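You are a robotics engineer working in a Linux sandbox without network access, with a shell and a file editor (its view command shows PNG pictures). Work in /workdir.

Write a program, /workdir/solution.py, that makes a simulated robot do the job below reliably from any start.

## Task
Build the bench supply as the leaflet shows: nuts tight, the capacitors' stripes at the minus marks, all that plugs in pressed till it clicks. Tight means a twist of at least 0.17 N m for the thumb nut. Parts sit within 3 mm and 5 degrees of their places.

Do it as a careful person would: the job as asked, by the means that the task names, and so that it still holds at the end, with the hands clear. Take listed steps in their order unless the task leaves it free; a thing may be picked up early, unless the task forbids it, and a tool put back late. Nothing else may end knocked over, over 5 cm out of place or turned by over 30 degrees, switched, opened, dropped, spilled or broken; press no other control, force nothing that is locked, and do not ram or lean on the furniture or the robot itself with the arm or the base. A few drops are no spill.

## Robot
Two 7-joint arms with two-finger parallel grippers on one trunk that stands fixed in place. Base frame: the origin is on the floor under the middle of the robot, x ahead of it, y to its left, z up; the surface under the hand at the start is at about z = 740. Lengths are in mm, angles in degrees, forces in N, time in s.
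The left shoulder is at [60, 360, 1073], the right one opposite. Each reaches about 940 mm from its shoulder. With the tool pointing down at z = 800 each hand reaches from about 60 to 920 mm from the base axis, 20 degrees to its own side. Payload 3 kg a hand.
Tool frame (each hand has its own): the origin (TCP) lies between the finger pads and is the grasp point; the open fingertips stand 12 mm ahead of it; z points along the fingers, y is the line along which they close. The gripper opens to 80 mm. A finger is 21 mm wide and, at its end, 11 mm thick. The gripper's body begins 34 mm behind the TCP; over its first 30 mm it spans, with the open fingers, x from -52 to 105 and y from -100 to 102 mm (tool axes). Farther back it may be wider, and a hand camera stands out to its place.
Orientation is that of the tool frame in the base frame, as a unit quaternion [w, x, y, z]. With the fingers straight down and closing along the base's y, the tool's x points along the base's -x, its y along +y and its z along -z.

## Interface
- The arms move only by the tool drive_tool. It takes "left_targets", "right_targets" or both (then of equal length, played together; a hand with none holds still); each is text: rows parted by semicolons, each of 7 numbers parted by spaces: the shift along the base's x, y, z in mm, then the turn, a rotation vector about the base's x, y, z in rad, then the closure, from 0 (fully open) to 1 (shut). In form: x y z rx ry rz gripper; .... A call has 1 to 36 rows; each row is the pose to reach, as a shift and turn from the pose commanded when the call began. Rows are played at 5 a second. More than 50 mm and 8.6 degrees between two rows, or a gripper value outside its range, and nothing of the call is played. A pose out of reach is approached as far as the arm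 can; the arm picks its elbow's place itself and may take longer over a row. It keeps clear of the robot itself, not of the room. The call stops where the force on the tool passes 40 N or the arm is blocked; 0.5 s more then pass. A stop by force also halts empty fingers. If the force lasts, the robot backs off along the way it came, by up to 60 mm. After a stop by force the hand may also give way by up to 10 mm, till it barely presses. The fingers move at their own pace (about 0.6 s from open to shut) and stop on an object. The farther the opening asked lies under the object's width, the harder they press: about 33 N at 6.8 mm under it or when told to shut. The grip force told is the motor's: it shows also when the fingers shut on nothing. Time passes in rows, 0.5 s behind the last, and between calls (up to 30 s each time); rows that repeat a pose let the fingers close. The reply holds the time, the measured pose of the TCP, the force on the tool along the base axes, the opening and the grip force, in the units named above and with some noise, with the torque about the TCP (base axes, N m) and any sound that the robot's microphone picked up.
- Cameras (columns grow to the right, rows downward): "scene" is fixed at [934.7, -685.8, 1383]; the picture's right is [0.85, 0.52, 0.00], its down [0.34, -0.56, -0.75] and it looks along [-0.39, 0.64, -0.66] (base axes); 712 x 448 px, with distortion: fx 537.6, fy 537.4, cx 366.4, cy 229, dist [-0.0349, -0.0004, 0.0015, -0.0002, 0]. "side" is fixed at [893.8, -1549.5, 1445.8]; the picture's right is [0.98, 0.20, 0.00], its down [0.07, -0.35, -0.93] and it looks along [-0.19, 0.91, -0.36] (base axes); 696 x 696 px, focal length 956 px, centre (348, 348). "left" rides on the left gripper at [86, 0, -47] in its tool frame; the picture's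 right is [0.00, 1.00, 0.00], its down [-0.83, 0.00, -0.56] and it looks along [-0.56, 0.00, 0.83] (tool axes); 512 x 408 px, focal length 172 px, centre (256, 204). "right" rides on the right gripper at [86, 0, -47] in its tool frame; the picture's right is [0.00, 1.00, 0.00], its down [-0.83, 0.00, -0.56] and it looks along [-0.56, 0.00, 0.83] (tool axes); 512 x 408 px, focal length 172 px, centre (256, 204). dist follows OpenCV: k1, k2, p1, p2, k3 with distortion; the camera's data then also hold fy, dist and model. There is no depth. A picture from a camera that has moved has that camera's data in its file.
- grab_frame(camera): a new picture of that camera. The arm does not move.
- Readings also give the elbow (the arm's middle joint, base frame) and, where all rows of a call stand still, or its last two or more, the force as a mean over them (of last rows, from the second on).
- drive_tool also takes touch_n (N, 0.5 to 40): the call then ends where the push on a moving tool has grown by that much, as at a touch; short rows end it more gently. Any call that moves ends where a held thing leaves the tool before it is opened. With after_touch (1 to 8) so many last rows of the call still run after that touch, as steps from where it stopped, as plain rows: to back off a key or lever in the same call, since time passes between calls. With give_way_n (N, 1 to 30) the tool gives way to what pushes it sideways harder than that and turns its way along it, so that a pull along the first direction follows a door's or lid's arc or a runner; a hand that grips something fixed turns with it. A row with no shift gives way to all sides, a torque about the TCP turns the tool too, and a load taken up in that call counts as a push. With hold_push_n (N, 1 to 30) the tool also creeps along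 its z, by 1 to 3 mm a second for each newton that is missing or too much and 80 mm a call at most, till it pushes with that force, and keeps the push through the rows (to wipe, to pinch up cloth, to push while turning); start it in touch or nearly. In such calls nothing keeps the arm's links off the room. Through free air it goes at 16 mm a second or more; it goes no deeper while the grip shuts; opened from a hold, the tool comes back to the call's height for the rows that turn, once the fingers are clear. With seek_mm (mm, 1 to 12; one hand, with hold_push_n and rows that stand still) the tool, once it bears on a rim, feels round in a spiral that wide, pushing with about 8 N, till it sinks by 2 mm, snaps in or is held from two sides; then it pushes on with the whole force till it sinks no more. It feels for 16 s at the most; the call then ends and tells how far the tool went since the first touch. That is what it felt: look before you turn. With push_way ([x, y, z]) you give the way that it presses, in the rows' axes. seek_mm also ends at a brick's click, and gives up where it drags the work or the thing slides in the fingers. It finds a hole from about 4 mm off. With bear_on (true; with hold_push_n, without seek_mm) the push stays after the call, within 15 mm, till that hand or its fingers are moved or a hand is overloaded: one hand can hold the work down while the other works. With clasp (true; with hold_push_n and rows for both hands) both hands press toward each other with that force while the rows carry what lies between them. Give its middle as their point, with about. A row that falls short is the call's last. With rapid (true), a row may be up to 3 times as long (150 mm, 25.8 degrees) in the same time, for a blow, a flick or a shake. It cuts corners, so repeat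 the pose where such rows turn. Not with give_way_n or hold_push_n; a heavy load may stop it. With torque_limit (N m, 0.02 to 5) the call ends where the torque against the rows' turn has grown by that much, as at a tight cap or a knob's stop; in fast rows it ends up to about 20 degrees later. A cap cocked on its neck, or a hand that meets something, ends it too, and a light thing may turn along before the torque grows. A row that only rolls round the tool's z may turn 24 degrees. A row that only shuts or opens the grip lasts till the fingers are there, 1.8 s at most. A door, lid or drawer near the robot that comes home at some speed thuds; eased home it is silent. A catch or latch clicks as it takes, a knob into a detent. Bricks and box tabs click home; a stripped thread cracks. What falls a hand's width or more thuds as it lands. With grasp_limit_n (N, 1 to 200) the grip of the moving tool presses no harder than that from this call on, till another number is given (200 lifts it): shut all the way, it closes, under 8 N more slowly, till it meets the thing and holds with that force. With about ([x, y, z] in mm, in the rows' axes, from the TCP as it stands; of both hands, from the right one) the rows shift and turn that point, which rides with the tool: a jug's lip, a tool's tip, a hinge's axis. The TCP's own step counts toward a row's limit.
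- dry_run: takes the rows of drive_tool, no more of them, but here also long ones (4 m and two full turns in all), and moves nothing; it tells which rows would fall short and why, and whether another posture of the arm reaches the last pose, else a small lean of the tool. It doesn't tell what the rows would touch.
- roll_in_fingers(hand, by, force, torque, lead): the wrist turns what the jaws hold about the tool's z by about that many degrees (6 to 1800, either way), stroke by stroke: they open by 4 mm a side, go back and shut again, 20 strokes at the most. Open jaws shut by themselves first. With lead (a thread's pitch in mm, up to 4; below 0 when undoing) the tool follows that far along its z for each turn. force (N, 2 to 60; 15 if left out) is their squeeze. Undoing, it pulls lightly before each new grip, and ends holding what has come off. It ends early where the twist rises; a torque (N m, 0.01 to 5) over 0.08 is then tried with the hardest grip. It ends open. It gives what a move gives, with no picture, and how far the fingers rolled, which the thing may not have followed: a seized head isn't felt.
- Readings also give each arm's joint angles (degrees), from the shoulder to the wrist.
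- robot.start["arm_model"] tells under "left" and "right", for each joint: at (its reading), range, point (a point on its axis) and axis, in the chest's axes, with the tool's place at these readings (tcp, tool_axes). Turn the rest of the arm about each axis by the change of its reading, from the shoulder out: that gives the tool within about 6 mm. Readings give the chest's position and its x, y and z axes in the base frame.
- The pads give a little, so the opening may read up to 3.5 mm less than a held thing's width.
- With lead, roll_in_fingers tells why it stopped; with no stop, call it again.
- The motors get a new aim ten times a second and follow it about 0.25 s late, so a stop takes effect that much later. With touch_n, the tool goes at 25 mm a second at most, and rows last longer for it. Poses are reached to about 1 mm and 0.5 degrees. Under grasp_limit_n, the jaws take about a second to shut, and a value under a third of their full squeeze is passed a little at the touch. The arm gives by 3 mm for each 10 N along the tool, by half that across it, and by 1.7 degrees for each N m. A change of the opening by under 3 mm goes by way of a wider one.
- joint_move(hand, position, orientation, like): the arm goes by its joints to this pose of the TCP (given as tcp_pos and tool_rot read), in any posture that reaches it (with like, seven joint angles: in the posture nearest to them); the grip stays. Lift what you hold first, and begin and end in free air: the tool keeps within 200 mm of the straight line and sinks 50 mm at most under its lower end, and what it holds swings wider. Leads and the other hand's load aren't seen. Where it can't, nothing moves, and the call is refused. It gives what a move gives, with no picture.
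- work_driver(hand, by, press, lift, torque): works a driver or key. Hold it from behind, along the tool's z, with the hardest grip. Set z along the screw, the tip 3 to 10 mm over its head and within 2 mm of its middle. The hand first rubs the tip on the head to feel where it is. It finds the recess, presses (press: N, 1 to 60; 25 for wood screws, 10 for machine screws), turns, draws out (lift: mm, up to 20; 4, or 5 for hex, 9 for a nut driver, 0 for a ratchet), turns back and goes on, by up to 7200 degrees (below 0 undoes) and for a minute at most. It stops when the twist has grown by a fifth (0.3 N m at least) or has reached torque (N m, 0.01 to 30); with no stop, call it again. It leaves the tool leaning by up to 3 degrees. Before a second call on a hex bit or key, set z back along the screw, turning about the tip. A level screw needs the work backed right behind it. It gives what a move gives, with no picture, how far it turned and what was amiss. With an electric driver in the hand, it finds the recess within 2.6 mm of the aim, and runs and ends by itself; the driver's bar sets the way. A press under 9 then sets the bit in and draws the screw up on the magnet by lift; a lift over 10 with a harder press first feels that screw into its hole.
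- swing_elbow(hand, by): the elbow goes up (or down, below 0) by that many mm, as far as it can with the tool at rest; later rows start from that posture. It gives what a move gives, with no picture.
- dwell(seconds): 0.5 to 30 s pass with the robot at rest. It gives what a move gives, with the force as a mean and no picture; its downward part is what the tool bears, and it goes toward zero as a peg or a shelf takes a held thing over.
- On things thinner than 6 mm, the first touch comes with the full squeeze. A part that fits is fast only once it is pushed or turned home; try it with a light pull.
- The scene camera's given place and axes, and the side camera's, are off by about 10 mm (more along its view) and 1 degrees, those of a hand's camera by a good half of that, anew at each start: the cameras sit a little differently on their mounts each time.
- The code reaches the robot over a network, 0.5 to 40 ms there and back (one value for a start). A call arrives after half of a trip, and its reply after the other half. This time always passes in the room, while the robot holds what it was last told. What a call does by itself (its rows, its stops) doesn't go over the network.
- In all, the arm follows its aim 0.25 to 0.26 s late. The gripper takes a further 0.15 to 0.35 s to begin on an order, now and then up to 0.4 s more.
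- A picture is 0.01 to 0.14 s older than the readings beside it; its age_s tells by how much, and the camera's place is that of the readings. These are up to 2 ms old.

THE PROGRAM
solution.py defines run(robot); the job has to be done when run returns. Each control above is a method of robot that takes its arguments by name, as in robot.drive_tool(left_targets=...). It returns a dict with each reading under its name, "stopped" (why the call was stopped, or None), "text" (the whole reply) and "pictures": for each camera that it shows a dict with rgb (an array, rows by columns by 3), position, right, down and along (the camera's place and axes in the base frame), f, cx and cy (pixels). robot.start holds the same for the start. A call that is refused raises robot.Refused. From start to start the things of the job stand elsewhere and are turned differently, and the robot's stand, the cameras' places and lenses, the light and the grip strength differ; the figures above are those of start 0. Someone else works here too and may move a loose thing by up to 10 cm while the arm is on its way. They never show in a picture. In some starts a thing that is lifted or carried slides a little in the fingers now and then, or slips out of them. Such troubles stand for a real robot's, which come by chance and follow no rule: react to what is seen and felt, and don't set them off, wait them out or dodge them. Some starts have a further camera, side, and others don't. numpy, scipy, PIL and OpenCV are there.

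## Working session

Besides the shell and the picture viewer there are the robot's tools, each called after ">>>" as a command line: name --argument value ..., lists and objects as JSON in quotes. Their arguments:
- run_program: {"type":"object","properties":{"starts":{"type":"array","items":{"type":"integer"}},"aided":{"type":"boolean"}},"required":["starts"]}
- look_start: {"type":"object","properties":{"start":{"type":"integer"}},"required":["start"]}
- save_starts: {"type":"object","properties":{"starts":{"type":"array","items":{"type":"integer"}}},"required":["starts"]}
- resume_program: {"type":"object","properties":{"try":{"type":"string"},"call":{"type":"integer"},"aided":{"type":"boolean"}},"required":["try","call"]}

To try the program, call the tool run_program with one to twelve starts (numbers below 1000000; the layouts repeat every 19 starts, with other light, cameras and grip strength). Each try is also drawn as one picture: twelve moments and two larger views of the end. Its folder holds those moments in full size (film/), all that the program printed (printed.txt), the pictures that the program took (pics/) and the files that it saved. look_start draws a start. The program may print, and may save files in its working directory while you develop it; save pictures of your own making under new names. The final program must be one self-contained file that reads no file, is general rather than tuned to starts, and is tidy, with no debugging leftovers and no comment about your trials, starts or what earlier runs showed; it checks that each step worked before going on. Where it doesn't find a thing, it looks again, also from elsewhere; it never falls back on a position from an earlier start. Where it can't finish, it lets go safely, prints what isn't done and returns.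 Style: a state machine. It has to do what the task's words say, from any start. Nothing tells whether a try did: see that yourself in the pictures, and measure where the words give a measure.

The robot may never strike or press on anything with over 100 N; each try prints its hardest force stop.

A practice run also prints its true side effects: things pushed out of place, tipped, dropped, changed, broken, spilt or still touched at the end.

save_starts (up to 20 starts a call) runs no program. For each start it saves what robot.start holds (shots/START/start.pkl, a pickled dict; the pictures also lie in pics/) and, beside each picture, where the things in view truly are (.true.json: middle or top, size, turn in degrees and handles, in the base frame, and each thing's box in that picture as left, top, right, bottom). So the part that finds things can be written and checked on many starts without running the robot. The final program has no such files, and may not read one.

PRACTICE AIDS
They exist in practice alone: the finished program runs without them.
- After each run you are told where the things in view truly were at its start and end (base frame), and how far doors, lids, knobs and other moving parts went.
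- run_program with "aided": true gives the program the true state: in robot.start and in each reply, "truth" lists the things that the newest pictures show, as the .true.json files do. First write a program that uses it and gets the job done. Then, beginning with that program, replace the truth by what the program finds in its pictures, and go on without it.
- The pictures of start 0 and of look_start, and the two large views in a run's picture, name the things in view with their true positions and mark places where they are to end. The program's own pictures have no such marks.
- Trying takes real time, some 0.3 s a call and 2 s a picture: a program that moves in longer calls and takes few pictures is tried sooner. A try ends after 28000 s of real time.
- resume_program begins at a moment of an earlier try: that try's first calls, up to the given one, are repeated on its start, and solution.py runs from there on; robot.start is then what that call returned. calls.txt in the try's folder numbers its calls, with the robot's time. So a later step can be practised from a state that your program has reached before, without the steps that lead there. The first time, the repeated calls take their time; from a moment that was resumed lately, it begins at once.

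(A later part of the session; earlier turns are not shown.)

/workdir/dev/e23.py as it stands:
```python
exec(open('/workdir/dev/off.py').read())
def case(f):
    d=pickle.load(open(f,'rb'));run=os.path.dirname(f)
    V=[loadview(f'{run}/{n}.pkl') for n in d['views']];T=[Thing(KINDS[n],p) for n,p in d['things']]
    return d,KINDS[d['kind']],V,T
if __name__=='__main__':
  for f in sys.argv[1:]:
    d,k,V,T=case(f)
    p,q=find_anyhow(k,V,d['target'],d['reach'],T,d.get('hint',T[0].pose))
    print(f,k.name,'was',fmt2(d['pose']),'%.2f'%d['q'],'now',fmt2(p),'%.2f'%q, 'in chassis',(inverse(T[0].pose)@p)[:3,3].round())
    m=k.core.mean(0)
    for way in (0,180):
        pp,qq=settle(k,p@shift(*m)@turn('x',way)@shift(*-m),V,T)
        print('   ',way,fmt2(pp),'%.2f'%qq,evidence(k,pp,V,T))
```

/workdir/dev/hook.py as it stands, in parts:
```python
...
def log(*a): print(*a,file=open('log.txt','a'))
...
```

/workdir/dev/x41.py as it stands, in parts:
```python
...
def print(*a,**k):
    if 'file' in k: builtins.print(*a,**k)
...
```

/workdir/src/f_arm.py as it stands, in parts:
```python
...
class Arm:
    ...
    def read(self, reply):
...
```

```bash
cd /workdir; cat dev/e24.py; ls runs/037_start231/any_* | head -12; sed -n 675,800p runs/037_start231/log.txt | grep -v "^   #\|look w" | cut -c1-220
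```

```text
exec(open('/workdir/dev/e23.py').read().split("if __name__")[0])
ims=[]
for f in sys.argv[1:]:
    d,k,V,T=case(f)
    p=d['pose'] if os.environ.get('OLD') else find_anyhow(k,V,d['target'],d['reach'],T,d.get('hint',T[0].pose))[0]
    for v in V:
        c=v.project(carry(p,k.middle));r=int(k.span*v.focal/np.linalg.norm(v.eye-carry(p,k.middle))*1.7)+4
        s=300/(2*r);M=np.array([[s,0,150-s*c[0]],[0,s,150-s*c[1]]]);im=cv2.warpAffine(v.rgb[...,::-1],M,(300,300),flags=cv2.INTER_CUBIC)
        for a in edge_pixels(v,k,p,T)[1]: cv2.circle(im,tuple((M@np.r_[a[:2],1]).round().astype(int).tolist()),1,(255,0,255),-1)
        im=im[::-1,::-1].copy();cv2.putText(im,v.name,(3,14),0,.5,(0,255,255),1);ims.append(im)
mont(ims,4,'/workdir/dev/a.png')
runs/037_start231/any_w037.pkl
runs/037_start231/any_w041.pkl
runs/037_start231/any_w046.pkl
runs/037_start231/any_w050.pkl
runs/037_start231/any_w058.pkl
runs/037_start231/any_w062.pkl
runs/037_start231/any_w067.pkl
runs/037_start231/any_w072.pkl
runs/037_start231/any_w081.pkl
runs/037_start231/any_w085.pkl
runs/037_start231/any_w090.pkl
runs/037_start231/any_w097.pkl
!! DROP relay row 5 at [ 599. -132.  807.]
>> recover relay
>> let_go relay
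>> choose relay
>> locate relay
judge anyhow relay ['w081', 'w082', 'w083', 'w084'] [ 599. -132.  740.] 90 [646.2 -141.5 19.2 | yaw 135.6 tilt 90.0] [ 641. -136.  759.] 0.70 cpu 9
judge anyhow relay ['w085', 'w086', 'w087', 'w088'] [ 641. -136.  759.] 30 [646.3 -141.5 19.3 | yaw -44.1 tilt 90.0] [ 641. -136.  759.] 0.72 cpu 9
judge located relay [646.3 -141.5 19.3 | yaw -44.1 tilt 90.0]
>> choose relay
plan relay PINCH right score 0.50 ease 1.00/1.00 w 27 skew 0 z 11 lean 0->0 bank -0 yaw 140->140 open 39/39 cost 0.34 [646.3 -141.5 19.3 | yaw -44.1 tilt 90.0] cpu 8
>> pick relay
      err [ 302.5 -100.9   16.9] [-0.4 -0.2 -0.1]
>> carry relay
fit check_slid relay [-0.1  0.4 -0. ] [0. 0. 0.] 0.53
fit check_slid relay [-0.8  0.1 -0. ] [0. 0. 0.] 0.07
fit check_slid relay [0.7 0.1 0. ] [0. 0. 0.] 0.11
fit check_hold relay [ 0.6 -0.4 -0.6] [ 0.  -2.8 -2.6] 0.88
>> insert relay
      err [0.3 0.7 8. ] [ 0.1 -0.1 -0.2]
      err [-0.7 -1.1  3.2] [ 0.2 -0.1 -0.2]
      err [ 0.9 -0.1  1.2] [-0.2  0.1  0.1]
      err [ 0.9 -0.1  1.2] [-0.2  0.1  0.1]
>> release relay
>> choose relay
>> locate relay
judge anyhow relay ['w090', 'w091', 'w092', 'w093'] [480. 138. 740.] 90 [485.2 133.6 10.2 | yaw 136.7 tilt 90.0] [480. 139. 750.] 0.85 cpu 8
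judge located relay [485.2 133.6 10.2 | yaw -43.3 tilt 90.0]
>> choose relay
plan relay PLUG right score 0.68 ease 1.00/0.96 w 26 skew 0 z 21 lean -46->44 bank -0 yaw 137->139 open 38/38 cost 0.20 [485.2 133.6 10.2 | yaw -43.3 tilt 90.0] cpu 0
>> pick relay
      err [-215.6  139.6  -14.8] [ -1.8 -90.2  -1.9]
>> carry relay
fit follow_chassis chassis [0.  0.1 0. ] [ 0.  0. -0.] 0.86
fit check_base board [-0.3 -0.1  0. ] [ 0.   0.  -0.2] 0.59
fit check_slid relay [-0.1 -0.  -0.2] [0. 0. 0.] 0.91
fit check_hold relay [-0.5 -0.   0.7] [ 0.  -1.2  0.2] 0.86
>> insert relay
      err [ 0.9  1.8 14.8] [ 0.2 -0.2  0.3]
      err [-0.8 -0.5 11.4] [-0.1 -0.  -0.1]
      err [-0.  1.  9.] [-0.1 -0.  -0.1]
      err [0.4 0.4 5.2] [-0.1 -0.1 -0.1]
      err [0.5 0.7 3.3] [-0.2 -0.  -0. ]
      err [ 0.7  0.4 -0.1] [-0.1 -0.  -0.1]
      err [ 0.9  0.5 -0.1] [-0.1  0.3 -0. ]
>> release relay
>> press relay
>> check relay
!! OK relay 145 s setbacks 2
>> choose rectifier
plan rectifier PLUG right score 0.97 ease 1.00/1.00 w 21 skew 0 z 15 lean 0->0 bank 0 yaw 135->139 open 33/33 cost 0.00 [693.8 -248.3 11.0 | yaw -44.9 tilt 0.0] cpu 0
>> pick rectifier
judge pick rectifier [-0.7 -0.3  0. ] 0.6 0.81
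      err [281.6 -10.4  -7.1] [ 0.4  0.  -3.3]
```

```bash
cd /workdir; cat src/e_find.py
```

```text
# ---------------------------------------------------------------- finding things

class Area:
    """A level patch of the bench as all the views together show it from above."""

    def __init__(self, views, frame, half, step=1.0):
        self.views, self.frame, self.step = views, frame, step
        self.grid = np.stack(np.meshgrid(*[np.arange(-h, h, step) for h in half]), -1)
        self.fields = {}

    def points(self, height):
        return carry(self.frame, np.dstack([self.grid, np.full(self.grid.shape[:2], height)]))

    def edge_field(self, height):
        """At each place, the direction (as twice its angle) and sureness of an edge at that height."""
        if height not in self.fields:
            points = self.points(height).astype(np.float32)
            total, weights = 0.0, 1e-9
            for view in self.views:
                pixels = view.project(points)
                weight = view.worth(points) * cv2.erode(view.shows(pixels).astype(np.float32), None)
                picture = view.sample(pixels)
                gx, gy = (cv2.Sobel(picture, cv2.CV_32F, *order) for order in ((1, 0), (0, 1)))
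                xx, yy, xy = (np.einsum("ijk,ijk->ij", a, b) for a, b in ((gx, gx), (gy, gy), (gx, gy)))
                total = total + np.array([xx - yy, 2 * xy]) * (weight / (xx + yy + 70 ** 2))
                weights = weights + weight
            self.fields[height] = (total / weights).astype(np.float32)
        return self.fields[height]

    def scores(self, kind, rest, yaw):
        """How well the part's outline lies on the edges, for each place of its middle."""
        outline, size = kind.outline, math.ceil(kind.radius / self.step) + 1
        cells = np.rint(carry(turn("z", yaw), outline[:, :3])[:, :2] / self.step).astype(int) + size
        doubled = 2 * (np.arctan2(outline[:, 4], outline[:, 3]) + math.radians(yaw))
        total, heights = 0.0, 3 * np.rint((rest + outline[:, 2]) / 3)
        for height in np.unique(heights):
            level = heights == height
            if level.mean() < 0.1:
                continue
            for edges, wave in zip(self.edge_field(height), (np.cos, np.sin)):
                stencil = np.zeros((2 * size + 1,) * 2, np.float32)
                np.add.at(stencil, (cells[level, 1], cells[level, 0]), -wave(doubled[level]))
                total = total + cv2.filter2D(edges, -1, stencil, borderType=cv2.BORDER_CONSTANT)
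        return total / len(outline)

    def candidates(self, kind, rest, count):
        """The poses where the part's outline fits best."""
        turns = math.ceil(math.radians(kind.period) * kind.radius / (3 * self.step)) or 1
        yaws = np.arange(turns) * kind.period / turns
        scores = np.array([self.scores(kind, rest, yaw) for yaw in yaws])
        best, which = scores.max(0), scores.argmax(0)
        peaks = np.argwhere(best >= cv2.dilate(best, np.ones((9, 9))))
        peaks = peaks[np.argsort(-best[tuple(peaks.T)])][:count]
        return [self.frame @ placed(*self.grid[i, j], rest, yaws[which[i, j]]) for i, j in peaks]


def colour_of(points, views, others=()):
    """The colour of these points in each view that shows them, and the worth of those views."""
    colours, weights = [], []
    for view in views:
        shown = points[view.clear(points, others)]
        if len(shown) > len(points) / 3:
            colours.append(view.tones(np.median(view.sample(view.project(shown)[None])[0], axis=0)))
            weights.append(float(view.worth(shown).mean()))
    return np.reshape(colours, (-1, 3)), np.array(weights)


def alike(tones, colour):
    spread = np.r_[0.13 + 0.3 * np.abs(colour[:2]), 0.7]
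    return np.exp(-0.5 * (((tones - colour) / spread) ** 2).sum(-1))


def coated(kind, tones):
    """From 0 to 1: whether these could be the part's colours, in light or shade."""
    return np.max([alike(tones + (0, 0, shade), coat)
                   for coat in kind.coats or [kind.colour] for shade in (0, 0.6)], axis=0)


def likeness(kind, pose, views, others):
    """From 0 to 1: whether the part has its colour at this pose."""
    if upright(pose):
        colours, weights = colour_of(carry(pose, kind.face[:, :3]), views, others)
        return float(alike(colours, kind.colour) @ weights / (weights.sum() + 1e-12))
    core = carry(pose, kind.core)
    tones = [view.tones(view.sample(view.project(core)[None])[0])[view.clear(core, others)] for view in views]
    return min(1.0, 1.5 * coated(kind, np.vstack(tones)).sum() / (sum(map(len, tones)) + 1e-12))


def judge(kind, pose, views, others):
    """Fits the part near this pose; returns the pose and, from 0 to 1, how sure it is to be there."""
    face = carry(pose, kind.face[:, :3])
    views = sorted(views, key=lambda view: -view.worth(face).mean() * view.clear(face, others).mean())[:6]
    if likeness(kind, pose, views, others) < 0.03:
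        return pose, 0.0
    pose, share = fit(kind, pose, views, others, reaches=(3, 2, 1.5))
    return pose, share * likeness(kind, pose, views, others) ** 0.3


def search(kind, rest, area, others):
    """All the places in the area where such a part may stand at that height, the surest first."""
    found, large = [], kind.radius > 50
    for pose in area.candidates(kind, rest, 8 if large else 30):
        body = carry(pose, kind.skin[kind.skin[:, 2] > 1])
        if all(thing.gap(body).min() > -4.5 for thing in others):
            found += [judge(kind, pose @ placed(0, aside, 0, yaw), area.views, others)
                      for yaw in ((0, 180) if kind.period == 360 else (0,))
                      for aside in ((0, -3, 3) if large else (0,))]
    return sorted(found, key=lambda entry: -entry[1])


SIDES = Rotation.create_group("O")


class Clues:
    """Where one view has edges and a part's colours, for trying very many poses of the part at once."""

    def __init__(self, view, kind):
        self.view, self.kind = view, kind
        self.coat = coated(kind, view.tones(view.colours)).astype(np.float32) * view.open
        picture = np.log(view.colours + 25)
        gx, gy = (cv2.Sobel(picture, cv2.CV_32F, *order) for order in ((1, 0), (0, 1)))
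        xx, yy, xy = (np.einsum("ijk,ijk->ij", a, b) for a, b in ((gx, gx), (gy, gy), (gx, gy)))
        self.edges = np.dstack([xx - yy, 2 * xy]) * (view.open / (xx + yy + 0.6))[..., None]

    def at(self, picture, pixels):
        column, row = np.moveaxis(np.rint(pixels).astype(int), -1, 0)
        return picture[row.clip(0, len(picture) - 1), column.clip(0, picture.shape[1] - 1)]

    def promise(self, middles):
        """Whether there is anything like the part about each of these points."""
        size = self.kind.span * self.view.focal / 160
        busy = cv2.GaussianBlur(np.linalg.norm(self.edges, axis=2), (0, 0), size / 1.5)
        coat = cv2.GaussianBlur(self.coat, (0, 0), size / 3)
        return self.at(coat * np.minimum(busy, 0.2), self.view.project(middles))

    def scores(self, turns, middles, blur):
        """How well the part fits for each of these turns (matrices) with its middle at these points."""
        kind, view = self.kind, self.view
        sights = np.einsum("nji,nj->ni", turns, view.eye - middles)
        edges, backs = kind.looks[(sights @ SIGHTS.T).argmax(1)], turns.transpose(0, 2, 1)
        points = (edges[..., :3] - kind.middle) @ backs + middles[:, None]
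        pixels = view.project(points)
        x, y = np.moveaxis(view.project(points + edges[..., 3:] @ backs) - pixels, -1, 0)
        found = self.at(cv2.GaussianBlur(self.edges, (0, 0), blur) * (0.6 + 0.7 * blur), pixels)
        lined = (found[..., 0] * (y * y - x * x) - found[..., 1] * 2 * x * y) / (x * x + y * y + 0.02)
        coat = self.at(self.coat, view.project((kind.core - kind.middle) @ backs + middles[:, None]))
        return lined.clip(-0.3, 0.8).mean(1) * np.minimum(1.5 * coat.mean(1) + 0.1, 1)


def apart(points, scores, spacing, count):
    """The indices of the best of the points that keep this distance from each other."""
    chosen, scores = [], scores.copy()
    while len(chosen) < count and scores.max() > -np.inf:
        chosen.append(scores.argmax())
        scores[np.linalg.norm(points - points[chosen[-1]], axis=1) < spacing] = -np.inf
    return chosen


def guesses(kind, views, target, reach, others):
    """Poses near the target in which the part may lie, whichever way up: random tries, the best bred on."""
    chance, clues = np.random.default_rng(0), [Clues(view, kind) for view in views]
    near = [thing for thing in others if math.dist(thing.pose[:2, 3], target[:2]) < thing.kind.radius + 2 * reach]
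    least = max(-kind.solids[0].gap(kind.middle[None])[0] - 3, 2)

    def clearance(points):
        return np.min([points[:, 2] - TABLE] + [thing.gap(points) for thing in near], axis=0)

    middles = (*target[:2], TABLE) + chance.uniform((-reach, -reach, least), (reach, reach, 75), (150000, 3))
    gaps = clearance(middles)
    middles = middles[(gaps > least) & (gaps < kind.span + 3)]
    promise = np.mean([np.log(clue.promise(middles) + 0.01) for clue in clues], axis=0)
    promise[promise < np.quantile(promise, 0.8)] = -np.inf
    places = middles[apart(middles, promise, 0.8 * kind.span, 30)]
    shown = np.array([view.clear(places, others) for view in views])
    origins = chance.integers(len(places), size=50000)
    lying = Rotation.from_rotvec(chance.uniform(0, 2 * np.pi, (35000, 1)) * UP) * SIDES[chance.integers(24, size=35000)]
    turns = Rotation.concatenate([lying, Rotation.random(15000, random_state=0)])
    middles, scale = places[origins], min(0.25 * kind.span, 8)
    for blur in np.geomspace(1.2 + kind.span / 10, 1.0, 6):
        turns = Rotation.from_rotvec(chance.normal(0, 0.7 * scale / kind.span, middles.shape)) * turns
        middles = middles + chance.normal(0, scale, middles.shape)
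        scores = sum(clue.scores(turns.as_matrix(), middles, blur) * seen[origins] for clue, seen in zip(clues, shown))
        scores *= np.where(clearance(middles) < least, 0.5, 1) / (shown.sum(0)[origins] + 1)
        ends = np.hstack([middles, middles + kind.span * turns.apply(UP)])
        best = apart(ends, scores, 0.5 * kind.span, 60)
        poses = [shift(*middles[i]) @ spin(turns[i].as_rotvec()) @ shift(*-kind.middle) for i in best]
        best = np.repeat(best, 200)
        turns, middles, origins, scale = turns[best], middles[best], origins[best], 0.62 * scale
    return poses[:12]


def laid(kind, pose):
    """The part tilted to the nearest pose in which it can rest on something level."""
    planes, down = ConvexHull(kind.skin - kind.balance).equations, -pose[2, :3]
    for _ in range(10):
        down = planes[(planes[:, :3] @ down / planes[:, 3]).argmin(), :3]
    tilt = Rotation.align_vectors([-UP], [pose[:3, :3] @ down])[0].as_rotvec()
    middle = carry(pose, kind.middle)
    return shift(*middle) @ spin(tilt) @ shift(*-middle) @ pose


def could_rest(kind, pose, others):
    """Whether something bears the part at this pose, and nothing that it could not push aside passes through it."""
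    skin, body = carry(pose, kind.skin), carry(pose, kind.skin[kind.skin[:, 2] > -0.1])
    inward = body.mean(0) - body
    inner = body + 2 * inward / np.linalg.norm(inward, axis=1, keepdims=True) + 2 * UP
    for thing in others:
        points = carry(inverse(thing.pose), inner)
        if thing.kind in (CHASSIS, BOARD, *FURNITURE) and hidden(thing.kind.solids[:1], points, points.mean(0), 0).any():
            return False
    return min([skin[:, 2].min() - TABLE] + [thing.gap(skin).min() for thing in others]) < 3


def settle(kind, pose, views, others, tilting=20):
    """Fits the part near this pose; returns the pose and how sure it is to be there."""
    pose, share = fit(kind, pose, views, others, (20, 20, 20, tilting, tilting, 20), reaches=(4, 3, 2, 1.5))
    body = carry(pose, kind.skin[kind.skin[:, 2] > (1 if upright(pose) else -99)])
    taken = any(thing.gap(body).min() < -6.5 or np.median(thing.gap(carry(pose, kind.core))) < 0 for thing in others)
    if taken or carry(pose, kind.skin)[:, 2].min() < TABLE - 3:
        return pose, 0.0
    return pose, share * likeness(kind, pose, views, others) ** 0.3 * (1 if could_rest(kind, pose, others) else 0.65)


def turned_over(kind, pose, way):
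    """The pose after this turn about the middle of the part's body."""
    middle = kind.core.mean(0)
    return pose @ shift(*middle) @ way @ shift(*-middle)


def climbed(kind, pose, sureness, views, others):
    """Moves the part along its own axes for as long as it fits clearly better."""
    while True:
        step, better = surest(settle(kind, pose @ shift(*way * axis), views, others)
                              for axis in np.eye(3) for way in (-6, 6))
        if better < sureness + 0.02:
            return pose, sureness
        pose, sureness = step, better


def find_anyhow(kind, views, target, reach, others, hint):
    """The likeliest pose of the part near the target or the hint, however it has fallen, and how sure that is."""
    area = Area(views, shift(*target[:2], TABLE), (reach + kind.radius,) * 2, 1.3 + 1.3 * (kind.radius > 50))
    poses = [hint] + [pose for rest in (0, 10, 32) for pose in area.candidates(kind, rest, 3)]
    if kind is SINK:
        poses += [pose @ shift(-22.3, 0, 14.9) @ turn("y", 90)
                  for rest in (0, 9, 15, 21, 32) for pose in area.candidates(FINS_UP, rest, 2)]
    found = [settle(kind, pose, views, others) for pose in poses + guesses(kind, views, target, reach, others)]
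    pose, sureness = climbed(kind, *surest(found), views, others)
    found = [settle(kind, turned_over(kind, pose, spin(way)), views, others) for way in SIDES.as_rotvec()]
    found.append((pose, sureness))
    least = 0.8 * max(entry[1] for entry in found)
    pose, sureness = max((entry for entry in found if entry[1] >= least),
                         key=lambda entry: evidence(kind, entry[0], views, others))
    pose, sureness = climbed(kind, pose, sureness, views, others)
    if kind.pins and kind.period:
        pose = max(pose, turned_over(kind, pose, turn("y", 180)),
                   key=lambda pose: evidence(kind, pose, views, others) + 200 * pin_contrast(kind, pose, views, others))
    resting, nearly = settle(kind, laid(kind, pose), views, others, tilting=0)
    alone = all(thing.gap(carry(resting, kind.skin)).min() > 5 for thing in others)
    return (resting, nearly) if nearly > (0.7 if alone else 0.92) * sureness else (pose, sureness)


def find_leaflet(points, front):
    """The steep plane that most of the points lie on: its normal toward front and a point on it."""
    points = points[(points[:, 2] > TABLE + 20) & (points[:, 2] < TABLE + 300)]
    best, chance = points[:0], np.random.default_rng(0)
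    for _ in range(400 if len(points) > 30 else 0):
        a, b, c = points[chance.choice(len(points), 3, replace=False)]
        normal = np.cross(b - a, c - a)
        normal /= np.linalg.norm(normal) + 1e-9
        near = points[np.abs((points - a) @ normal) < 2]
        if 0.1 < abs(normal[2]) < 0.8 and len(near) > len(best):
            best = near
    if len(best) < 30:
        return None
    middle = best.mean(0)
    normal = np.linalg.svd(best - middle, full_matrices=False)[2][2]
    return normal * np.sign((front - middle) @ normal), middle


def stripe_contrast(pose, views, others):
    """How much paler a capacitor at this pose is on its -y side than next to it; a little, if that is not seen."""
    bearings = np.radians(np.array([-50, -40, -8, 0, 8, 40, 50]) - 90)
    ways = np.c_[np.cos(bearings), np.sin(bearings), 0 * bearings] @ pose[:3, :3].T
    side = pose[:3, 3] + 10.9 * ways + np.arange(10, 30, 4)[:, None, None] * pose[:3, 2]
    total, weights = 0.015, 0.05
    for view in views:
        sight = (view.eye - side[2, 3]) / np.linalg.norm(view.eye - side[2, 3])
        flanks = [i for i in (0, 1, 5, 6) if ways[i] @ sight > 0.3]
        if flanks and ways[3] @ sight > 0.35 and view.clear(side.reshape(-1, 3), others).all():
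            colours = np.log(view.sample(view.project(side)).clip(0) + 4)
            pale = np.median(colours[..., 2] - 0.6 * colours[..., 0], axis=0)
            total += (ways[3] @ sight) * (pale[2:5].min() - pale[flanks].mean())
            weights += ways[3] @ sight
    return total / weights


def pin_contrast(kind, pose, views, others):
    """Up to 1: how much the part's pins at this pose stand out; a little, if they are not seen."""
    points = carry(pose, [(*pin.at, z) for pin in kind.solids if pin.low < 0 for z in (-2, -3.5, -5)])
    body, contrasts = Thing(replace(kind, solids=kind.solids[:1]), pose), [0.3]
    for view in views:
        side = np.cross(pose[:3, 2], view.eye - points[0])
        lines = points + np.outer((-2.8, 0, 2.8), side / np.linalg.norm(side))[:, None]
        steps = np.diff(np.log(view.sample(view.project(lines)).clip(0) + 15), axis=0)
        contrasts += list(np.linalg.norm(steps, axis=2).min(0)[view.clear(points, [*others, body])])
    return min(np.mean(contrasts), 1)


def turned_by_stripe(thing, views, others):
    """The capacitor's pose, end for end and about its axis, as its stripe and its pins show."""
    middle = shift(*thing.kind.core.mean(0))
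    frames = [thing.pose @ middle @ turn("x", flip) @ turn("z", roll)
              for flip in (0, 180) for roll in range(0, 360, 20)]
    poses = [fit(STRIPED, frame @ inverse(middle), views, others, (3, 3, 3, 3, 3, 10), frame, reaches=(3, 2, 1.5))[0]
             for frame in frames]
    return max(poses, key=lambda pose: evidence(STRIPED, pose, views, others)
               + 40 * stripe_contrast(pose, views, others) + 40 * pin_contrast(CAPACITOR, pose, views, others))


def turned_by_dial(thing, views, others):
    """The meter's pose, turned so that its letter, which is below the middle, stands upright."""
    below, above = (colour_of(carry(thing.pose, circle(1.2, 28.3, (0, y))[:, :3]), views, others) for y in (-4, 4))
    brightness = [colours[:, 2] @ weights / (weights.sum() + 1e-12) for colours, weights in (below, above)]
    return thing.pose @ turn("z", 180 * (brightness[0] > brightness[1]))
```

```bash
cd /workdir; export OMP_NUM_THREADS=1; OLD=1 python3 dev/e24.py runs/037_start231/any_w105.pkl runs/037_start231/any_w097.pkl runs/037_start231/any_w118.pkl
```

```text
(no output)
```

View /workdir/dev/a.png

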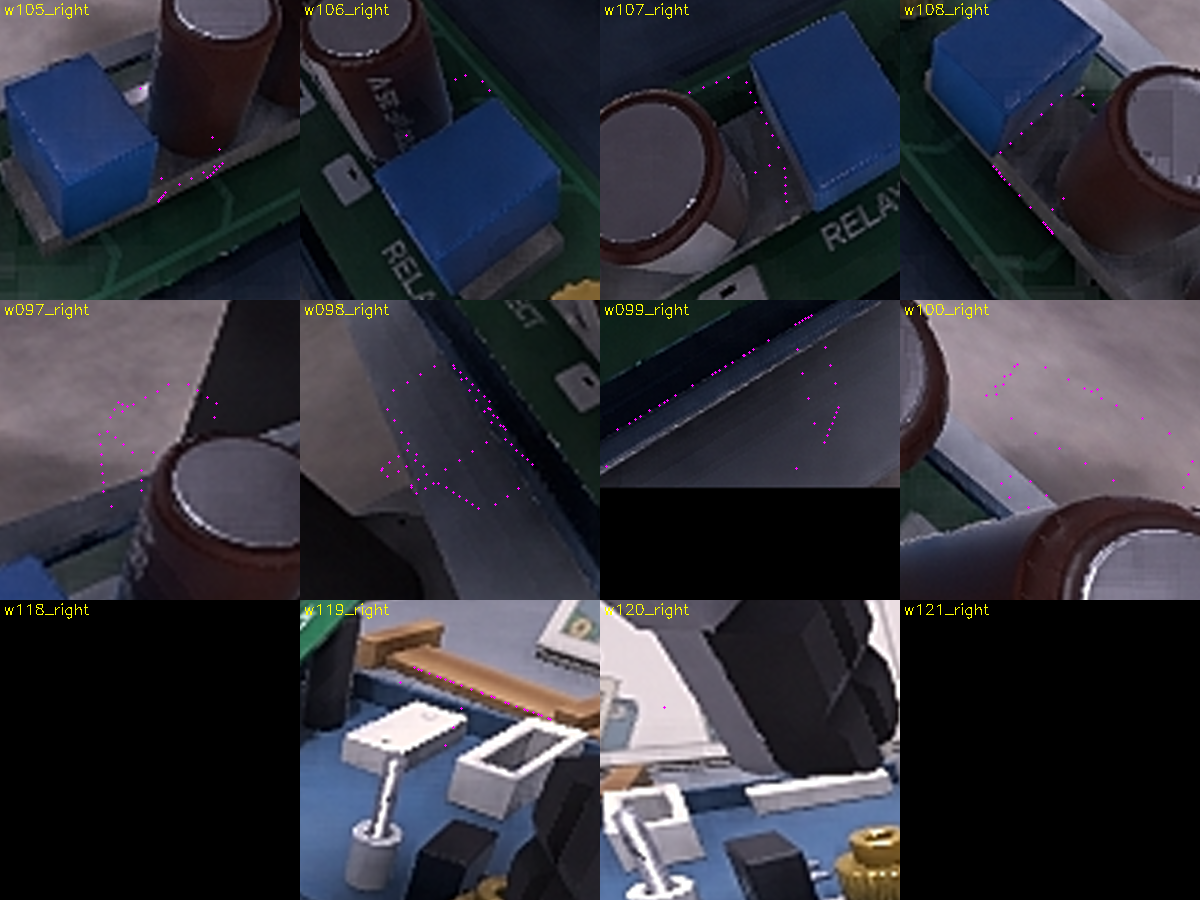

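```bash
cd /workdir; cat src/d_view.py; cat dev/e23.py
```

```text
# ---------------------------------------------------------------- pictures

class View:
    """One picture of a hand camera, with the hand's pose and opening at that moment."""

    def __init__(self, picture, tool, opening, mount, bench_colour):
        self.rgb = np.ascontiguousarray(picture["rgb"])
        self.colours = self.rgb.astype(np.float32)
        self.focal = picture["f"]
        self.centre = np.array([picture["cx"], picture["cy"]]) - 0.5
        self.told = shift(*picture["position"])
        self.told[:3, :3] = Rotation.from_matrix(
            np.stack([picture["right"], picture["down"], picture["along"]], 1)).as_matrix()
        self.tool, self.opening, self.hand = tool, opening, HAND_BODY + fingers(opening)
        self.bench_colour = bench_colour
        self.remount(mount)

    def remount(self, mount):
        self.pose = self.told @ mount
        self.eye = self.pose[:3, 3]
        self.open = np.pad(np.ones(np.array(self.rgb.shape[:2]) - 8, np.uint8), 4)
        for solid in self.hand:
            pixels = self.project(carry(self.tool, solid.skin(20.0))).clip(-1e4, 1e4)
            cv2.fillConvexPoly(self.open, cv2.convexHull(pixels.astype(np.int32)), 0)

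    def project(self, points):
        local = (points - self.eye) @ self.pose[:3, :3]
        return local[..., :2] / np.maximum(local[..., 2:], 1.0) * self.focal + self.centre

    def shows(self, pixels):
        """Which pixels lie in the picture and off the hand."""
        return cv2.remap(self.open, pixels.astype(np.float32), None, cv2.INTER_NEAREST) > 0

    def worth(self, points):
        """Near and steep views of a place count for more."""
        way = (self.eye - points).astype(np.float32)
        return (200 * way[..., 2] / np.einsum("...i,...i", way, way)) ** 2

    def clear(self, points, things=()):
        """Which points neither the hand nor one of the things hides."""
        pixels = self.project(points)
        free = ((pixels >= 5) & (pixels < np.array(self.rgb.shape[1::-1]) - 5)).all(-1)
        middle = points.mean(0)
        spread = np.linalg.norm(points - middle, axis=1).max()
        near = [t for t in things if off_line(t.pose[:2, 3], middle[:2], self.eye[:2]) < t.kind.radius + spread]
        for solids, pose in [(self.hand, self.tool)] + [(t.kind.solids, t.pose) for t in near]:
            back = inverse(pose)
            free &= ~hidden(solids, carry(back, points), carry(back, self.eye), 0.8)
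        return free

    def sample(self, pixels):
        return cv2.remap(self.colours, pixels.astype(np.float32), None, cv2.INTER_CUBIC)

    def tones(self, colours):
        """Colours of this picture, in the terms in which a kind of part has them."""
        red, green, blue = np.moveaxis(np.log(colours.clip(0) + 4), -1, 0)
        return np.stack([red - green, blue - green, (red + green + blue) / 3], -1) - self.bench_colour


HAND_BODY = (Box((64, 204), -100, -34), Box((24, 36), -90, -42, (-42, 0)))


@cache
def fingers(opening):
    """The fingers in the tool frame."""
    pieces = (0, 11, -8, 12), (2, 17, -16, -2), (4, 22, -24, -10), (4, 27, -34, -20)
    return tuple(Box((21, outer - inner), low, high, (0, side * (opening + inner + outer) / 2))
                 for inner, outer, low, high in pieces for side in (-1, 1))


def calibrate(views):
    """Finds how the camera really sits on its hand, from points seen in several of the views."""
    sift, found = cv2.SIFT_create(contrastThreshold=0.02, enable_precise_upscale=True), []
    mask = np.full(views[0].rgb.shape[:2], 255, np.uint8)
    mask[250:, :200] = mask[250:, 320:] = mask[350:] = 0
    for view in views:
        keys, looks = sift.detectAndCompute(cv2.cvtColor(view.rgb, cv2.COLOR_RGB2GRAY), mask)
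        rays = np.c_[(np.array([k.pt for k in keys]) - view.centre) / view.focal, np.ones(len(keys))]
        found.append((rays, np.sqrt(looks / looks.sum(1, keepdims=True))))
    pairs = [(i, j, found[i][0][a.queryIdx], found[j][0][a.trainIdx])
             for i, j in itertools.combinations(range(len(views)), 2)
             for a, b in cv2.BFMatcher().knnMatch(found[i][1], found[j][1], k=2)
             if a.distance < 0.72 * b.distance]
    first, second, rays_a, rays_b = map(np.array, zip(*pairs))

    def misses(x):
        poses = np.array([view.told for view in views]) @ moved(x)
        one, two = poses[first], poses[second]
        a = np.einsum("nij,nj->ni", one[:, :3, :3], rays_a)
        b = np.einsum("nij,nj->ni", two[:, :3, :3], rays_b)
        base, normal = two[:, :3, 3] - one[:, :3, 3], np.cross(a, b)
        lines = np.c_[np.einsum("nij,ni->nj", one[:, :3, :2], np.cross(b, base)),
                      np.einsum("nij,ni->nj", two[:, :3, :2], np.cross(base, a))]
        depths = [(np.cross(base, ray) * normal).sum(1) / ((normal ** 2).sum(1) + 1e-12) for ray in (b, a)]
        error = (base * normal).sum(1) / (np.linalg.norm(lines, axis=1) + 1e-9) * views[0].focal
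        return error, (np.minimum(*depths) > 40) & (depths[0] < 1500), one[:, :3, 3] + a * depths[0][:, None]

    x, scale = np.zeros(6), np.array([6, 6, 6, 1.1, 1.1, 1.1])
    for limit in (8, 3, 1.5, 0.8, 0.6):
        error, ahead, points = misses(x)
        good = ahead & (np.abs(error) < limit)
        x = least_squares(lambda x: np.r_[misses(x)[0][good], 0.2 * x / scale], x,
                          loss="soft_l1", f_scale=limit / 4, x_scale=scale).x
    return moved(x), points[good]


def edge_pixels(view, kind, pose, others):
    """The model's edge points that this view shows: points, pixels and normals in the picture."""
    edges = kind.edges(carry(inverse(pose), view.eye))
    if upright(pose):
        edges = edges[edges[:, 2] > -0.1]
    if not len(edges):
        return np.zeros((3, 0, 3))
    points = carry(pose, edges[:, :3])
    pixels = view.project(points)
    tangents = view.project(carry(pose, edges[:, :3] + 0.1 * edges[:, 3:])) - pixels
    lengths = np.linalg.norm(tangents, axis=1)
    keep = view.clear(points, others) & (lengths > 0.015)
    normals = tangents[keep][:, ::-1] * (1, -1) / lengths[keep, None]
    return edges[keep, :3], pixels[keep], normals


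def nearest_edges(view, pixels, normals, reach):
    """How far along each normal the picture has an edge, and how strong it is."""
    steps = np.arange(-reach - 1.5, reach + 1.6, 0.5)
    lines = pixels[:, None] + steps[None, :, None] * normals[:, None]
    across = (normals[:, ::-1] * (-1, 1))[:, None]
    profile = sum(view.sample(lines + k * across) for k in (-1, 0, 1)) / 3
    slope = np.linalg.norm(profile[:, 3:] - profile[:, :-3], axis=2)
    offsets = (steps[3:] + steps[:-3]) / 2
    peaks = (slope[:, 1:-1] >= slope[:, 2:]) & (slope[:, 1:-1] >= slope[:, :-2])
    best = (np.sqrt(slope[:, 1:-1]) * peaks * np.exp(-0.5 * (offsets[1:-1] / reach) ** 2)).argmax(1) + 1
    rows = np.arange(len(pixels))
    before, top, after = (slope[rows, best + k] for k in (-1, 0, 1))
    fine = np.clip(0.25 * (before - after) / np.minimum(before - 2 * top + after, -1e-6), -0.5, 0.5)
    return offsets[best] + fine, top * peaks[rows, best - 1]


def match_edges(kind, pose_at, freedom, views, others, reaches):
    """Finds the values x at which the model, at pose_at(x, view), lies on the edges in the views.

    freedom tells how far each value may stray. Returns x and which edge points are borne out.
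    """
    x, prior = np.zeros(len(freedom)), np.diag(0.5 / np.square(freedom))
    for reach in reaches:
        slopes, errors, strengths = [], [], []
        for view in views:
            points, pixels, normals = edge_pixels(view, kind, pose_at(x, view), others)
            if len(points) < 5:
                continue
            error, strength = nearest_edges(view, pixels, normals, reach)
            nudged = [view.project(carry(pose_at(x + 0.01 * unit, view), points)) for unit in np.eye(len(x))]
            slopes.append(((np.array(nudged) - pixels) * normals).sum(2).T / 0.01)
            errors.append(error)
            strengths.append(strength)
        if not errors:
            return x, np.zeros(1, bool)
        slope, error = np.vstack(slopes), np.concatenate(errors)
        trust, step = np.clip((np.concatenate(strengths) - 8) / 25, 0, 1), 0 * x
        for _ in range(6):
            weight = trust / (1 + ((error - slope @ step) / (0.3 * reach)) ** 2) ** 2
            step = np.linalg.solve(slope.T @ (slope * weight[:, None]) + prior,
                                   slope.T @ (weight * error) - prior @ x)
        x = x + step
    return x, (np.abs(error - slope @ step) < 0.8) & (trust > 0.1)


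def fit(kind, pose, views, others=(), freedom=None, axes=None, reaches=(4, 3, 2, 1.5, 1.5)):
    """The pose near this one that the views bear out best, and the share of its edges that they do.

    freedom tells how far it may shift along and turn about the axes; without it, it stays standing.
    """
    freedom = np.array(freedom or (20, 20, 0, 0, 0, 20 if kind.period or not upright(pose) else 0), float)
    axes = shift(*carry(pose, kind.middle)) if axes is None else axes
    local, free = inverse(axes) @ pose, np.eye(6)[freedom > 0]

    def pose_at(x, _):
        return axes @ moved(x @ free) @ local

    x, borne_out = match_edges(kind, pose_at, freedom[freedom > 0], views, others, reaches)
    return pose_at(x, None), float(borne_out.mean())


def surest(fits):
    """Of several pairs of a pose and how well it fits, the best."""
    return max(fits, key=lambda entry: entry[1])


def evidence(kind, pose, views, others):
    """How many of the model's edge points the views bear out at this pose, less those they do not."""
    borne_out = match_edges(kind, lambda x, _: pose @ shift(*x), (0.1,) * 3, views, others, (1.5,))[1]
    return float((borne_out - 0.45).sum())


def refine_mount(views, thing):
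    """The last correction to a camera's mount, from a known thing that stands on the bench."""
    def pose_at(x, view):
        return view.pose @ inverse(view.pose @ moved(x[:6])) @ thing.pose @ placed(x[6], x[7], 0, x[8])

    freedom = (1, 1, 2, 0.2, 0.2, 0.2, 20, 20, 20)
    return moved(match_edges(thing.kind, pose_at, freedom, views, (), (4, 3, 2, 1.5, 1.5, 1.5))[0][:6])


exec(open('/workdir/dev/off.py').read())
def case(f):
    d=pickle.load(open(f,'rb'));run=os.path.dirname(f)
    V=[loadview(f'{run}/{n}.pkl') for n in d['views']];T=[Thing(KINDS[n],p) for n,p in d['things']]
    return d,KINDS[d['kind']],V,T
if __name__=='__main__':
  for f in sys.argv[1:]:
    d,k,V,T=case(f)
    p,q=find_anyhow(k,V,d['target'],d['reach'],T,d.get('hint',T[0].pose))
    print(f,k.name,'was',fmt2(d['pose']),'%.2f'%d['q'],'now',fmt2(p),'%.2f'%q, 'in chassis',(inverse(T[0].pose)@p)[:3,3].round())
    m=k.core.mean(0)
    for way in (0,180):
        pp,qq=settle(k,p@shift(*m)@turn('x',way)@shift(*-m),V,T)
        print('   ',way,fmt2(pp),'%.2f'%qq,evidence(k,pp,V,T))
```

```bash
cd /workdir; cat > dev/e60.py <<'E'
import re,glob,sys,collections,numpy as np
S=collections.defaultdict(list)
for f in sorted(sum([glob.glob(f'/workdir/runs/{r}_start*/log.txt') for r in sys.argv[1:]],[])):
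    L=open(f).read().split('\n');kind=None;prev=None;st=None
    for i,l in enumerate(L):
        if l.startswith('>> '): st,_,kind=l[3:].partition(' ')
        m=re.match(r'\s+#(\d+) t=\d+ drive . n=\d+ last=\[(.*?)\] (\{.*\})? +-> (\S+) (\S+) (\S+) F\[(.*?)\] M\[(.*?)\] op (\S+)',l)
        if m:
            cur=dict(n=int(m[1]),last=eval(m[2]),opt=m[3] or '',z=float(m[6]),F=np.array(eval(m[7])),M=np.array(eval(m[8])),op=float(m[9]))
            if st=='pick' and "touch_n': 15" in cur['opt'] and prev:
                S[kind].append((np.linalg.norm(cur['F']),cur['F'][2],np.linalg.norm(cur['M']),cur['last'][2]-(cur['z']-prev['z']),f.split('/')[-2],cur['n']))
            prev=cur
for k,v in S.items():
    a=np.array([x[:4] for x in v]);print(f'{k:14s} n={len(v):3d} |F| med {np.median(a[:,0]):.1f} max {a[:,0].max():.1f} Fz med {np.median(a[:,1]):.1f} min {a[:,1].min():.1f} |M| med {np.median(a[:,2]):.2f} max {a[:,2].max():.2f} short med {np.median(a[:,3]):.1f} max {a[:,3].max():.1f}')
    for x in v:
        if x[0]>np.median(a[:,0])+2.2 or x[2]>0.25: print('      ',np.round(x[:4],2),x[4:])
E
python3 dev/e60.py 028 031 034 035 036 037
```

```text
spacer         n=109 |F| med 0.8 max 1.9 Fz med 0.1 min -1.4 |M| med 0.03 max 0.08 short med 0.1 max 1.6
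transformer    n= 54 |F| med 4.0 max 5.7 Fz med -4.0 min -5.7 |M| med 0.03 max 0.07 short med 0.0 max 1.8
board          n= 52 |F| med 1.0 max 2.0 Fz med -0.6 min -1.9 |M| med 0.05 max 0.11 short med -0.1 max 1.3
clamp disc     n= 54 |F| med 0.8 max 1.7 Fz med -0.3 min -1.6 |M| med 0.03 max 0.07 short med 0.2 max 1.9
thumb nut      n=169 |F| med 0.8 max 2.0 Fz med -0.4 min -1.5 |M| med 0.03 max 0.07 short med 0.0 max 1.5
capacitor      n=130 |F| med 0.8 max 2.1 Fz med -0.3 min -1.7 |M| med 0.03 max 0.07 short med 0.0 max 3.6
relay          n= 65 |F| med 0.8 max 1.7 Fz med 0.0 min -1.1 |M| med 0.03 max 0.07 short med -0.1 max 1.8
rectifier      n= 74 |F| med 0.8 max 6.1 Fz med -0.1 min -4.2 |M| med 0.03 max 0.90 short med 0.1 max 3.7
       [ 6.11 -4.2   0.9   3.7 ] ('037_start231', 447)
fuse carrier   n= 80 |F| med 0.8 max 1.6 Fz med 0.0 min -0.9 |M| med 0.03 max 0.07 short med 0.1 max 1.2
heat sink      n= 67 |F| med 0.9 max 2.5 Fz med -0.7 min -2.2 |M| med 0.03 max 0.07 short med 0.0 max 1.7
fan            n= 97 |F| med 0.8 max 1.9 Fz med -0.2 min -1.8 |M| med 0.03 max 0.07 short med 0.1 max 1.4
panel          n= 59 |F| med 1.0 max 1.9 Fz med -0.6 min -1.7 |M| med 0.03 max 0.09 short med 0.0 max 1.0
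meter          n= 51 |F| med 0.8 max 2.3 Fz med -0.3 min -1.8 |M| med 0.03 max 0.06 short med 0.1 max 1.7
red knob       n= 56 |F| med 0.8 max 1.7 Fz med -0.1 min -1.3 |M| med 0.03 max 0.07 short med 0.0 max 1.6
blue knob      n= 50 |F| med 0.7 max 1.3 Fz med 0.0 min -0.8 |M| med 0.03 max 0.05 short med 0.1 max 1.1
```

```bash
cd /workdir; export OMP_NUM_THREADS=1; cat dev/off.py | head -40; ls -d runs/*/ | wc -l; for r in 027 029 030 032 033 034 035 036 037; do echo $r $(ls runs/${r}_start*/any_*.pkl 2>/dev/null | wc -l); done; cat src/c_parts.py | sed -n 1,164p
```

```text
import glob,sys,os,json
sys.path.insert(0,'/workdir/dev')
for _f in sorted(glob.glob('/workdir/src/*.py')): exec(compile(open(_f).read(),_f,'exec'))
exec(open('/workdir/dev/hook.py').read())
from mont import mont
def loadview(f,mount=None):
    d=pickle.load(open(f,'rb'))
    if 'told' in d:
        T=d['told'];v=View(dict(rgb=d['rgb'],f=d['f'],cx=256,cy=204,position=T[:3,3],right=T[:3,0],down=T[:3,1],along=T[:3,2]),d['tool'],d['opening'],inverse(T)@d['pose'] if mount is None else mount,d.get('bench',np.zeros(3)))
    else:
        w,x,y,z=d['rot'];T=shift(*d['tcp']);T[:3,:3]=Rotation.from_quat([x,y,z,w]).as_matrix();v=View(d,T,d.get('opening') or 80,mount,np.zeros(3))
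    v.name=os.path.basename(f)[:-4];return v
def oldviews(d):
    V={}
    for h in('left','right'):
        x=np.load(f'{d}/cal_{h}.npy');V[h]=[loadview(f,shift(*x[:3])@spin(x[3:])) for f in sorted(glob.glob(f'{d}/v*_{h}.pkl'))]
    return V
def W(run,n,mount=None): return loadview(glob.glob(f'/workdir/runs/{run}/w{n:03d}_*.pkl')[0],mount)
def show(run,ns,cols=3,k=1,crop=None):
    ims=[]
    for n in ns:
        v=W(run,n);im=v.rgb[::-1,::-1,::-1]
        if crop: im=im[crop[1]:crop[3],crop[0]:crop[2]]
        im=cv2.resize(im,None,fx=k,fy=k,interpolation=cv2.INTER_CUBIC);cv2.putText(im,v.name,(3,14),0,.5,(0,255,255),1);ims.append(im)
    mont(ims,cols,'/workdir/dev/a.png')
KINDS={v.name:v for v in list(globals().values()) if isinstance(v,Kind) and v not in(STRIPED,FINS_UP)}
def ortho(V,F,half,z,step=1.0,things=()):
    A=Area(V,F,half,step);P=A.points(z).astype(np.float32);tot=0;ws=1e-9
    for v in V:
        px=v.project(P);w=(v.worth(P)*v.shows(px))**2;tot=tot+v.sample(px)*w[...,None]*np.exp(5-v.bench_colour[2])**(1 if v.bench_colour[2] else 0);ws=ws+w
    im=(tot/ws[...,None]).clip(0,255).astype(np.uint8)[...,::-1].copy()
    for t in things:
        for p in carry(inverse(F)@t.pose,t.kind.outline[:,:3]): cv2.circle(im,(int(round((p[0]+half[0])/step)),int(round((p[1]+half[1])/step))),0,(255,0,255),-1)
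    return im[::-1].copy()
def fmt2(T): return '[%.1f %.1f %.1f | yaw %.1f tilt %.1f]'%(T[0,3],T[1,3],T[2,3]-TABLE,yaw_of(T),tilt_of(T))
142
027 0
029 0
030 0
032 67
033 196
034 36
035 28
036 229
037 219
# ---------------------------------------------------------------- the parts

SIGHTS = Rotation.random(500, random_state=0).apply(UP)


def spread_over(rows, count):
    return rows[np.linspace(0, len(rows) - 1, count).astype(int)]


@dataclass(eq=False)
class Kind:
    """A part's shape about the middle of the face it sits on; x runs along the chassis.

    The first solid is its body. face holds points of its top that have its colour: log red/green,
    log blue/green and log brightness, all against the bench; coats are the colours of its sides,
    where they differ. It looks the same again when turned by period (0: round), or by flip about x.
    """
    name: str
    solids: list
    face: np.ndarray
    colour: tuple
    marks: list = field(default_factory=list)
    period: float = 0.0
    coats: tuple = ()
    flip: int = 360

    def edges(self, eye):
        """The edges that show from this eye."""
        edges = np.vstack([s.edges(eye) for s in self.solids if s.drawn] + self.marks)
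        return edges[~hidden(self.solids, edges[:, :3], eye, -0.25)]

    @cached_property
    def middle(self):
        return (self.skin.min(0) + self.skin.max(0)) / 2

    @cached_property
    def balance(self):
        """The middle of its weight."""
        points = np.random.default_rng(0).uniform(self.skin.min(0), self.skin.max(0), (50000, 3))
        return points[Thing(self, shift()).gap(points) < 0].mean(0)

    @cached_property
    def flips(self):
        return [shift(*self.middle) @ turn("x", flip) @ shift(*-self.middle) for flip in range(0, 360, self.flip)]

    @cached_property
    def span(self):
        return float(np.linalg.norm(self.skin - self.middle, axis=1).max())

    @cached_property
    def core(self):
        """Some points well inside the body."""
        skin = self.solids[0].skin(4.0)
        return spread_over(skin + 0.3 * (skin.mean(0) - skin), 24)

    @cached_property
    def looks(self):
        """For each of the SIGHTS, an equal number of the edges that show from there."""
        return np.array([spread_over(self.edges(self.middle + 150 * sight), 56) for sight in SIGHTS])

    @cached_property
    def skin(self):
        return np.vstack([solid.skin(4.0) for solid in self.solids])

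    @cached_property
    def outline(self):
        """The level edges that show from straight above."""
        edges = np.vstack([s.lines[s.lines[:, 2] == s.high] for s in self.solids if s.drawn]
                          + [mark for mark in self.marks if not mark[:, 5].any()])
        return edges[~hidden(self.solids, edges[:, :3], 1e4 * UP, -0.25)]

    @cached_property
    def pins(self):
        """How far its pins stand out; without any it can stand on the bench."""
        return max(0.0, -self.skin[:, 2].min())

    @cached_property
    def radius(self):
        return float(np.linalg.norm(self.skin[:, :2], axis=1).max())


@dataclass(eq=False)
class Thing:
    """A part in the room. Once it is built in, base is the thing that it sits on."""
    kind: Kind
    pose: np.ndarray
    base: "Thing" = None

    def skin(self):
        return carry(self.pose, self.kind.skin)

    def gap(self, points):
        local = carry(inverse(self.pose), points)
        return np.min([solid.gap(local) for solid in self.kind.solids], axis=0)


def pins(spread):
    return [Cylinder(1.1, -7, 0, (0, y)) for y in (-spread, spread)]


TALL_STUD, SHORT_STUDS = (-95, 44), ((-117, -43), (43, -43))
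FUSE_HOLDER, SINK_SEAT, FAN_SLOT = (-42, 45), (-3, 45), (43, 45)
PANEL_SLOTS = ((101, -66), (101, 66))
SOCKETS = (-45, -15, 14, 44)
FINS = [6.04 * fin + side for fin in range(-3, 4) for side in (-0.75, 0.75)]
WINDOW, SHAFTS = (0, 36), ((0, -9.7), (0, -46.7))
WHITE, BLACK, WOOD = (0.03, -0.03, 0.1), (0.02, 0.08, -1.1), (0.28, -0.42, 0.0)

CHASSIS = Kind("chassis", [
    Box((270, 154.4), 6.5, 9), *[Box((270, 2.8), 6.5, 18, (0, y)) for y in (-78.6, 78.6)],
    Cylinder(3, 9, 69, TALL_STUD), *[Cylinder(2.5, 9, 42, at) for at in SHORT_STUDS],
    Cylinder(8.8, 9, 43, FUSE_HOLDER), Box((24.1, 48.1), 9, 17, SINK_SEAT),
    Box((22.2, 52), 9, 22, FAN_SLOT), *[Box((52, 12), 9, 17, at) for at in PANEL_SLOTS]],
    rectangle((150, 40), 9, (-10, -20)), (-0.26, 0.2, -0.3), [circle(30, 9.4, TALL_STUD)], 360)
BOARD = Kind("board", [Box((186, 56), 0, 2), Box((116.2, 22.2), 2, 10), Box((20, 9), 2, 11, (-78, -22))],
             rectangle((130, 50), 2), (-0.64, -0.34, -0.75),
             [circle(3.4, 2, (x, 0)) for x in (-80, 80)]
             + [circle(2.5, 10, (x, y)) for x in SOCKETS for y in (-5, 5)], 360)
PANEL = Kind("panel", [Box((56.4, 140.3), 40, 42.8), *[Box((39.6, 3), 0, 40, (0, y)) for y in (-66, 66)],
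                       *[Cylinder(3, 43, 56, at, drawn=False) for at in SHAFTS]],
             rectangle((46, 130), 43), (0.04, -0.13, 0.3), [rectangle((35.8, 30.3), 42.8, WINDOW)], 360)
STAND = Kind("board's stand", [Box((186, 56), 0, 12)], rectangle((130, 8), 12), WOOD, [], 180)
LOW_RACK = Kind("low rack", [Box((150, 40), 0, 11)], rectangle((130, 34), 11), WOOD,
                [circle(2.7, 11.5, at) for at in corners((138, 28), (0, 0))], 180)
HIGH_RACK = Kind("high rack", [Box((150, 56), 0, 32)], rectangle((80, 46), 32), WOOD,
                 [circle(2.7, 32.5, at) for at in corners((138, 44), (0, 0))], 180)
TEST_RIG = Kind("test rig", [Box((99, 92), 12, 46), Box((136, 113), 0, 12, drawn=False)],
                rectangle((88, 80), 46), (0.0, 0.12, -0.8), [], 180)
SPACER = Kind("spacer", [Cylinder(7, 0, 14)], circle(5.2, 14), WHITE, [circle(3.4, 13.7), circle(3.4, 0.3)], flip=180)
RING = Kind("transformer", [Cylinder(29.1, 8.3, 22.5), Cylinder(24, 0, 30, drawn=False)],
            circle(20, 30), (0.6, -0.47, -0.55), flip=180)
DISC = Kind("clamp disc", [Cylinder(21.8, 0, 2), Cylinder(8.7, 2, 12)],
            circle(16, 2), WHITE, [circle(4, 11.7), circle(4, 0)])
NUT = Kind("thumb nut", [Cylinder(11.9, 6.2, 15.6), Cylinder(7, 0, 6.2)],
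           circle(7.5, 15.6), (0.22, -0.75, -0.5), [circle(3.4, 15.6), circle(3.4, 0)])
CAPACITOR = Kind("capacitor", [Cylinder(10.9, 0.5, 34.5), *pins(5)], circle(5, 34.5), (0.02, 0.03, -0.15),
                 [circle(8.8, 34.7)], coats=((0.55, -0.08, -0.6),))
STRIPED = replace(CAPACITOR, marks=CAPACITOR.marks + [segment((x, -9.7, 1), (x, -9.7, 34), 2) for x in (-5.4, 5.4)])
RECTIFIER = Kind("rectifier", [Box((19.6, 21.4), 0.3, 13.7), *pins(5)],
                 circle(7, 13.7), BLACK, [circle(2.6, 13.7)], 180)
RELAY = Kind("relay", [Box((19.6, 25.6), 0.3, 21.7), *pins(5)], circle(6, 21.7), (-0.68, 0.45, -0.45), [], 180)
FUSE = Kind("fuse carrier", [Cylinder(8.2, 0, 12.8), Cylinder(3, -27, 0)],
            circle(4, 12.8), (0.19, -1.08, -0.2))
SINK = Kind("heat sink", [Box((29.8, 49.8), 0, 44.7, drawn=False), *pins(15),
                          *[Box((29.8, 1.5), 0, 44.7, (0, y)) for y in (-24.15, 24.15)]],
            rectangle((1, 40), 44.7), (0.02, 0.04, -0.2),
            [segment((3 * x, y, z), (14.9 * x, y, z)) for x in (-1, 1) for y in FINS for z in (0, 44.7)]
            + [segment((x, y, 0), (x, y, 44.7), 9) for x in (-14.9, 14.9) for y in FINS]
            + [segment((x, 6.04 * fin + 1, z), (x, 6.04 * fin + 5, z))
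               for x in (-2.5, 2.5) for fin in range(-4, 4) for z in (0, 44.7)],
            180, (WHITE, BLACK, (-0.26, 0.2, -0.8)))
FINS_UP = replace(SINK, solids=[Box((44.7, 49.8), 0, 29.8, drawn=False)],
                  marks=[segment((-22.3, y, 29.8), (22.3, y, 29.8)) for y in (*FINS, -24.9, -23.4, 23.4, 24.9)])
FAN = Kind("fan", [Box((12, 41), 0, 41)], rectangle((4, 30), 41), BLACK,
           [circle(radius, x)[:, (2, 0, 1, 5, 3, 4)] + (0, 0, 20.5, 0, 0, 0) for radius in (8.5, 18) for x in (-6, 6)],
           180, flip=90)
METER = Kind("meter", [Box((42.7, 37), 16, 28.3), Box((33.5, 28), 0, 16)], circle(11, 28.3), WHITE,
             [rectangle((37.3, 30.2), 28.4)], 180, (WHITE, BLACK))
RED_KNOB, BLUE_KNOB = (
    Kind(name, [Cylinder(10.2, 0.4, 15.9)], circle(6, 16.8), colour, [circle(9.1, 16.8), circle(3.5, 0.4)])
    for name, colour in (("red knob", (1.1, 0.0, -0.7)), ("blue knob", (-0.5, 0.6, -0.6))))
FURNITURE = (HIGH_RACK, LOW_RACK, TEST_RIG)
```

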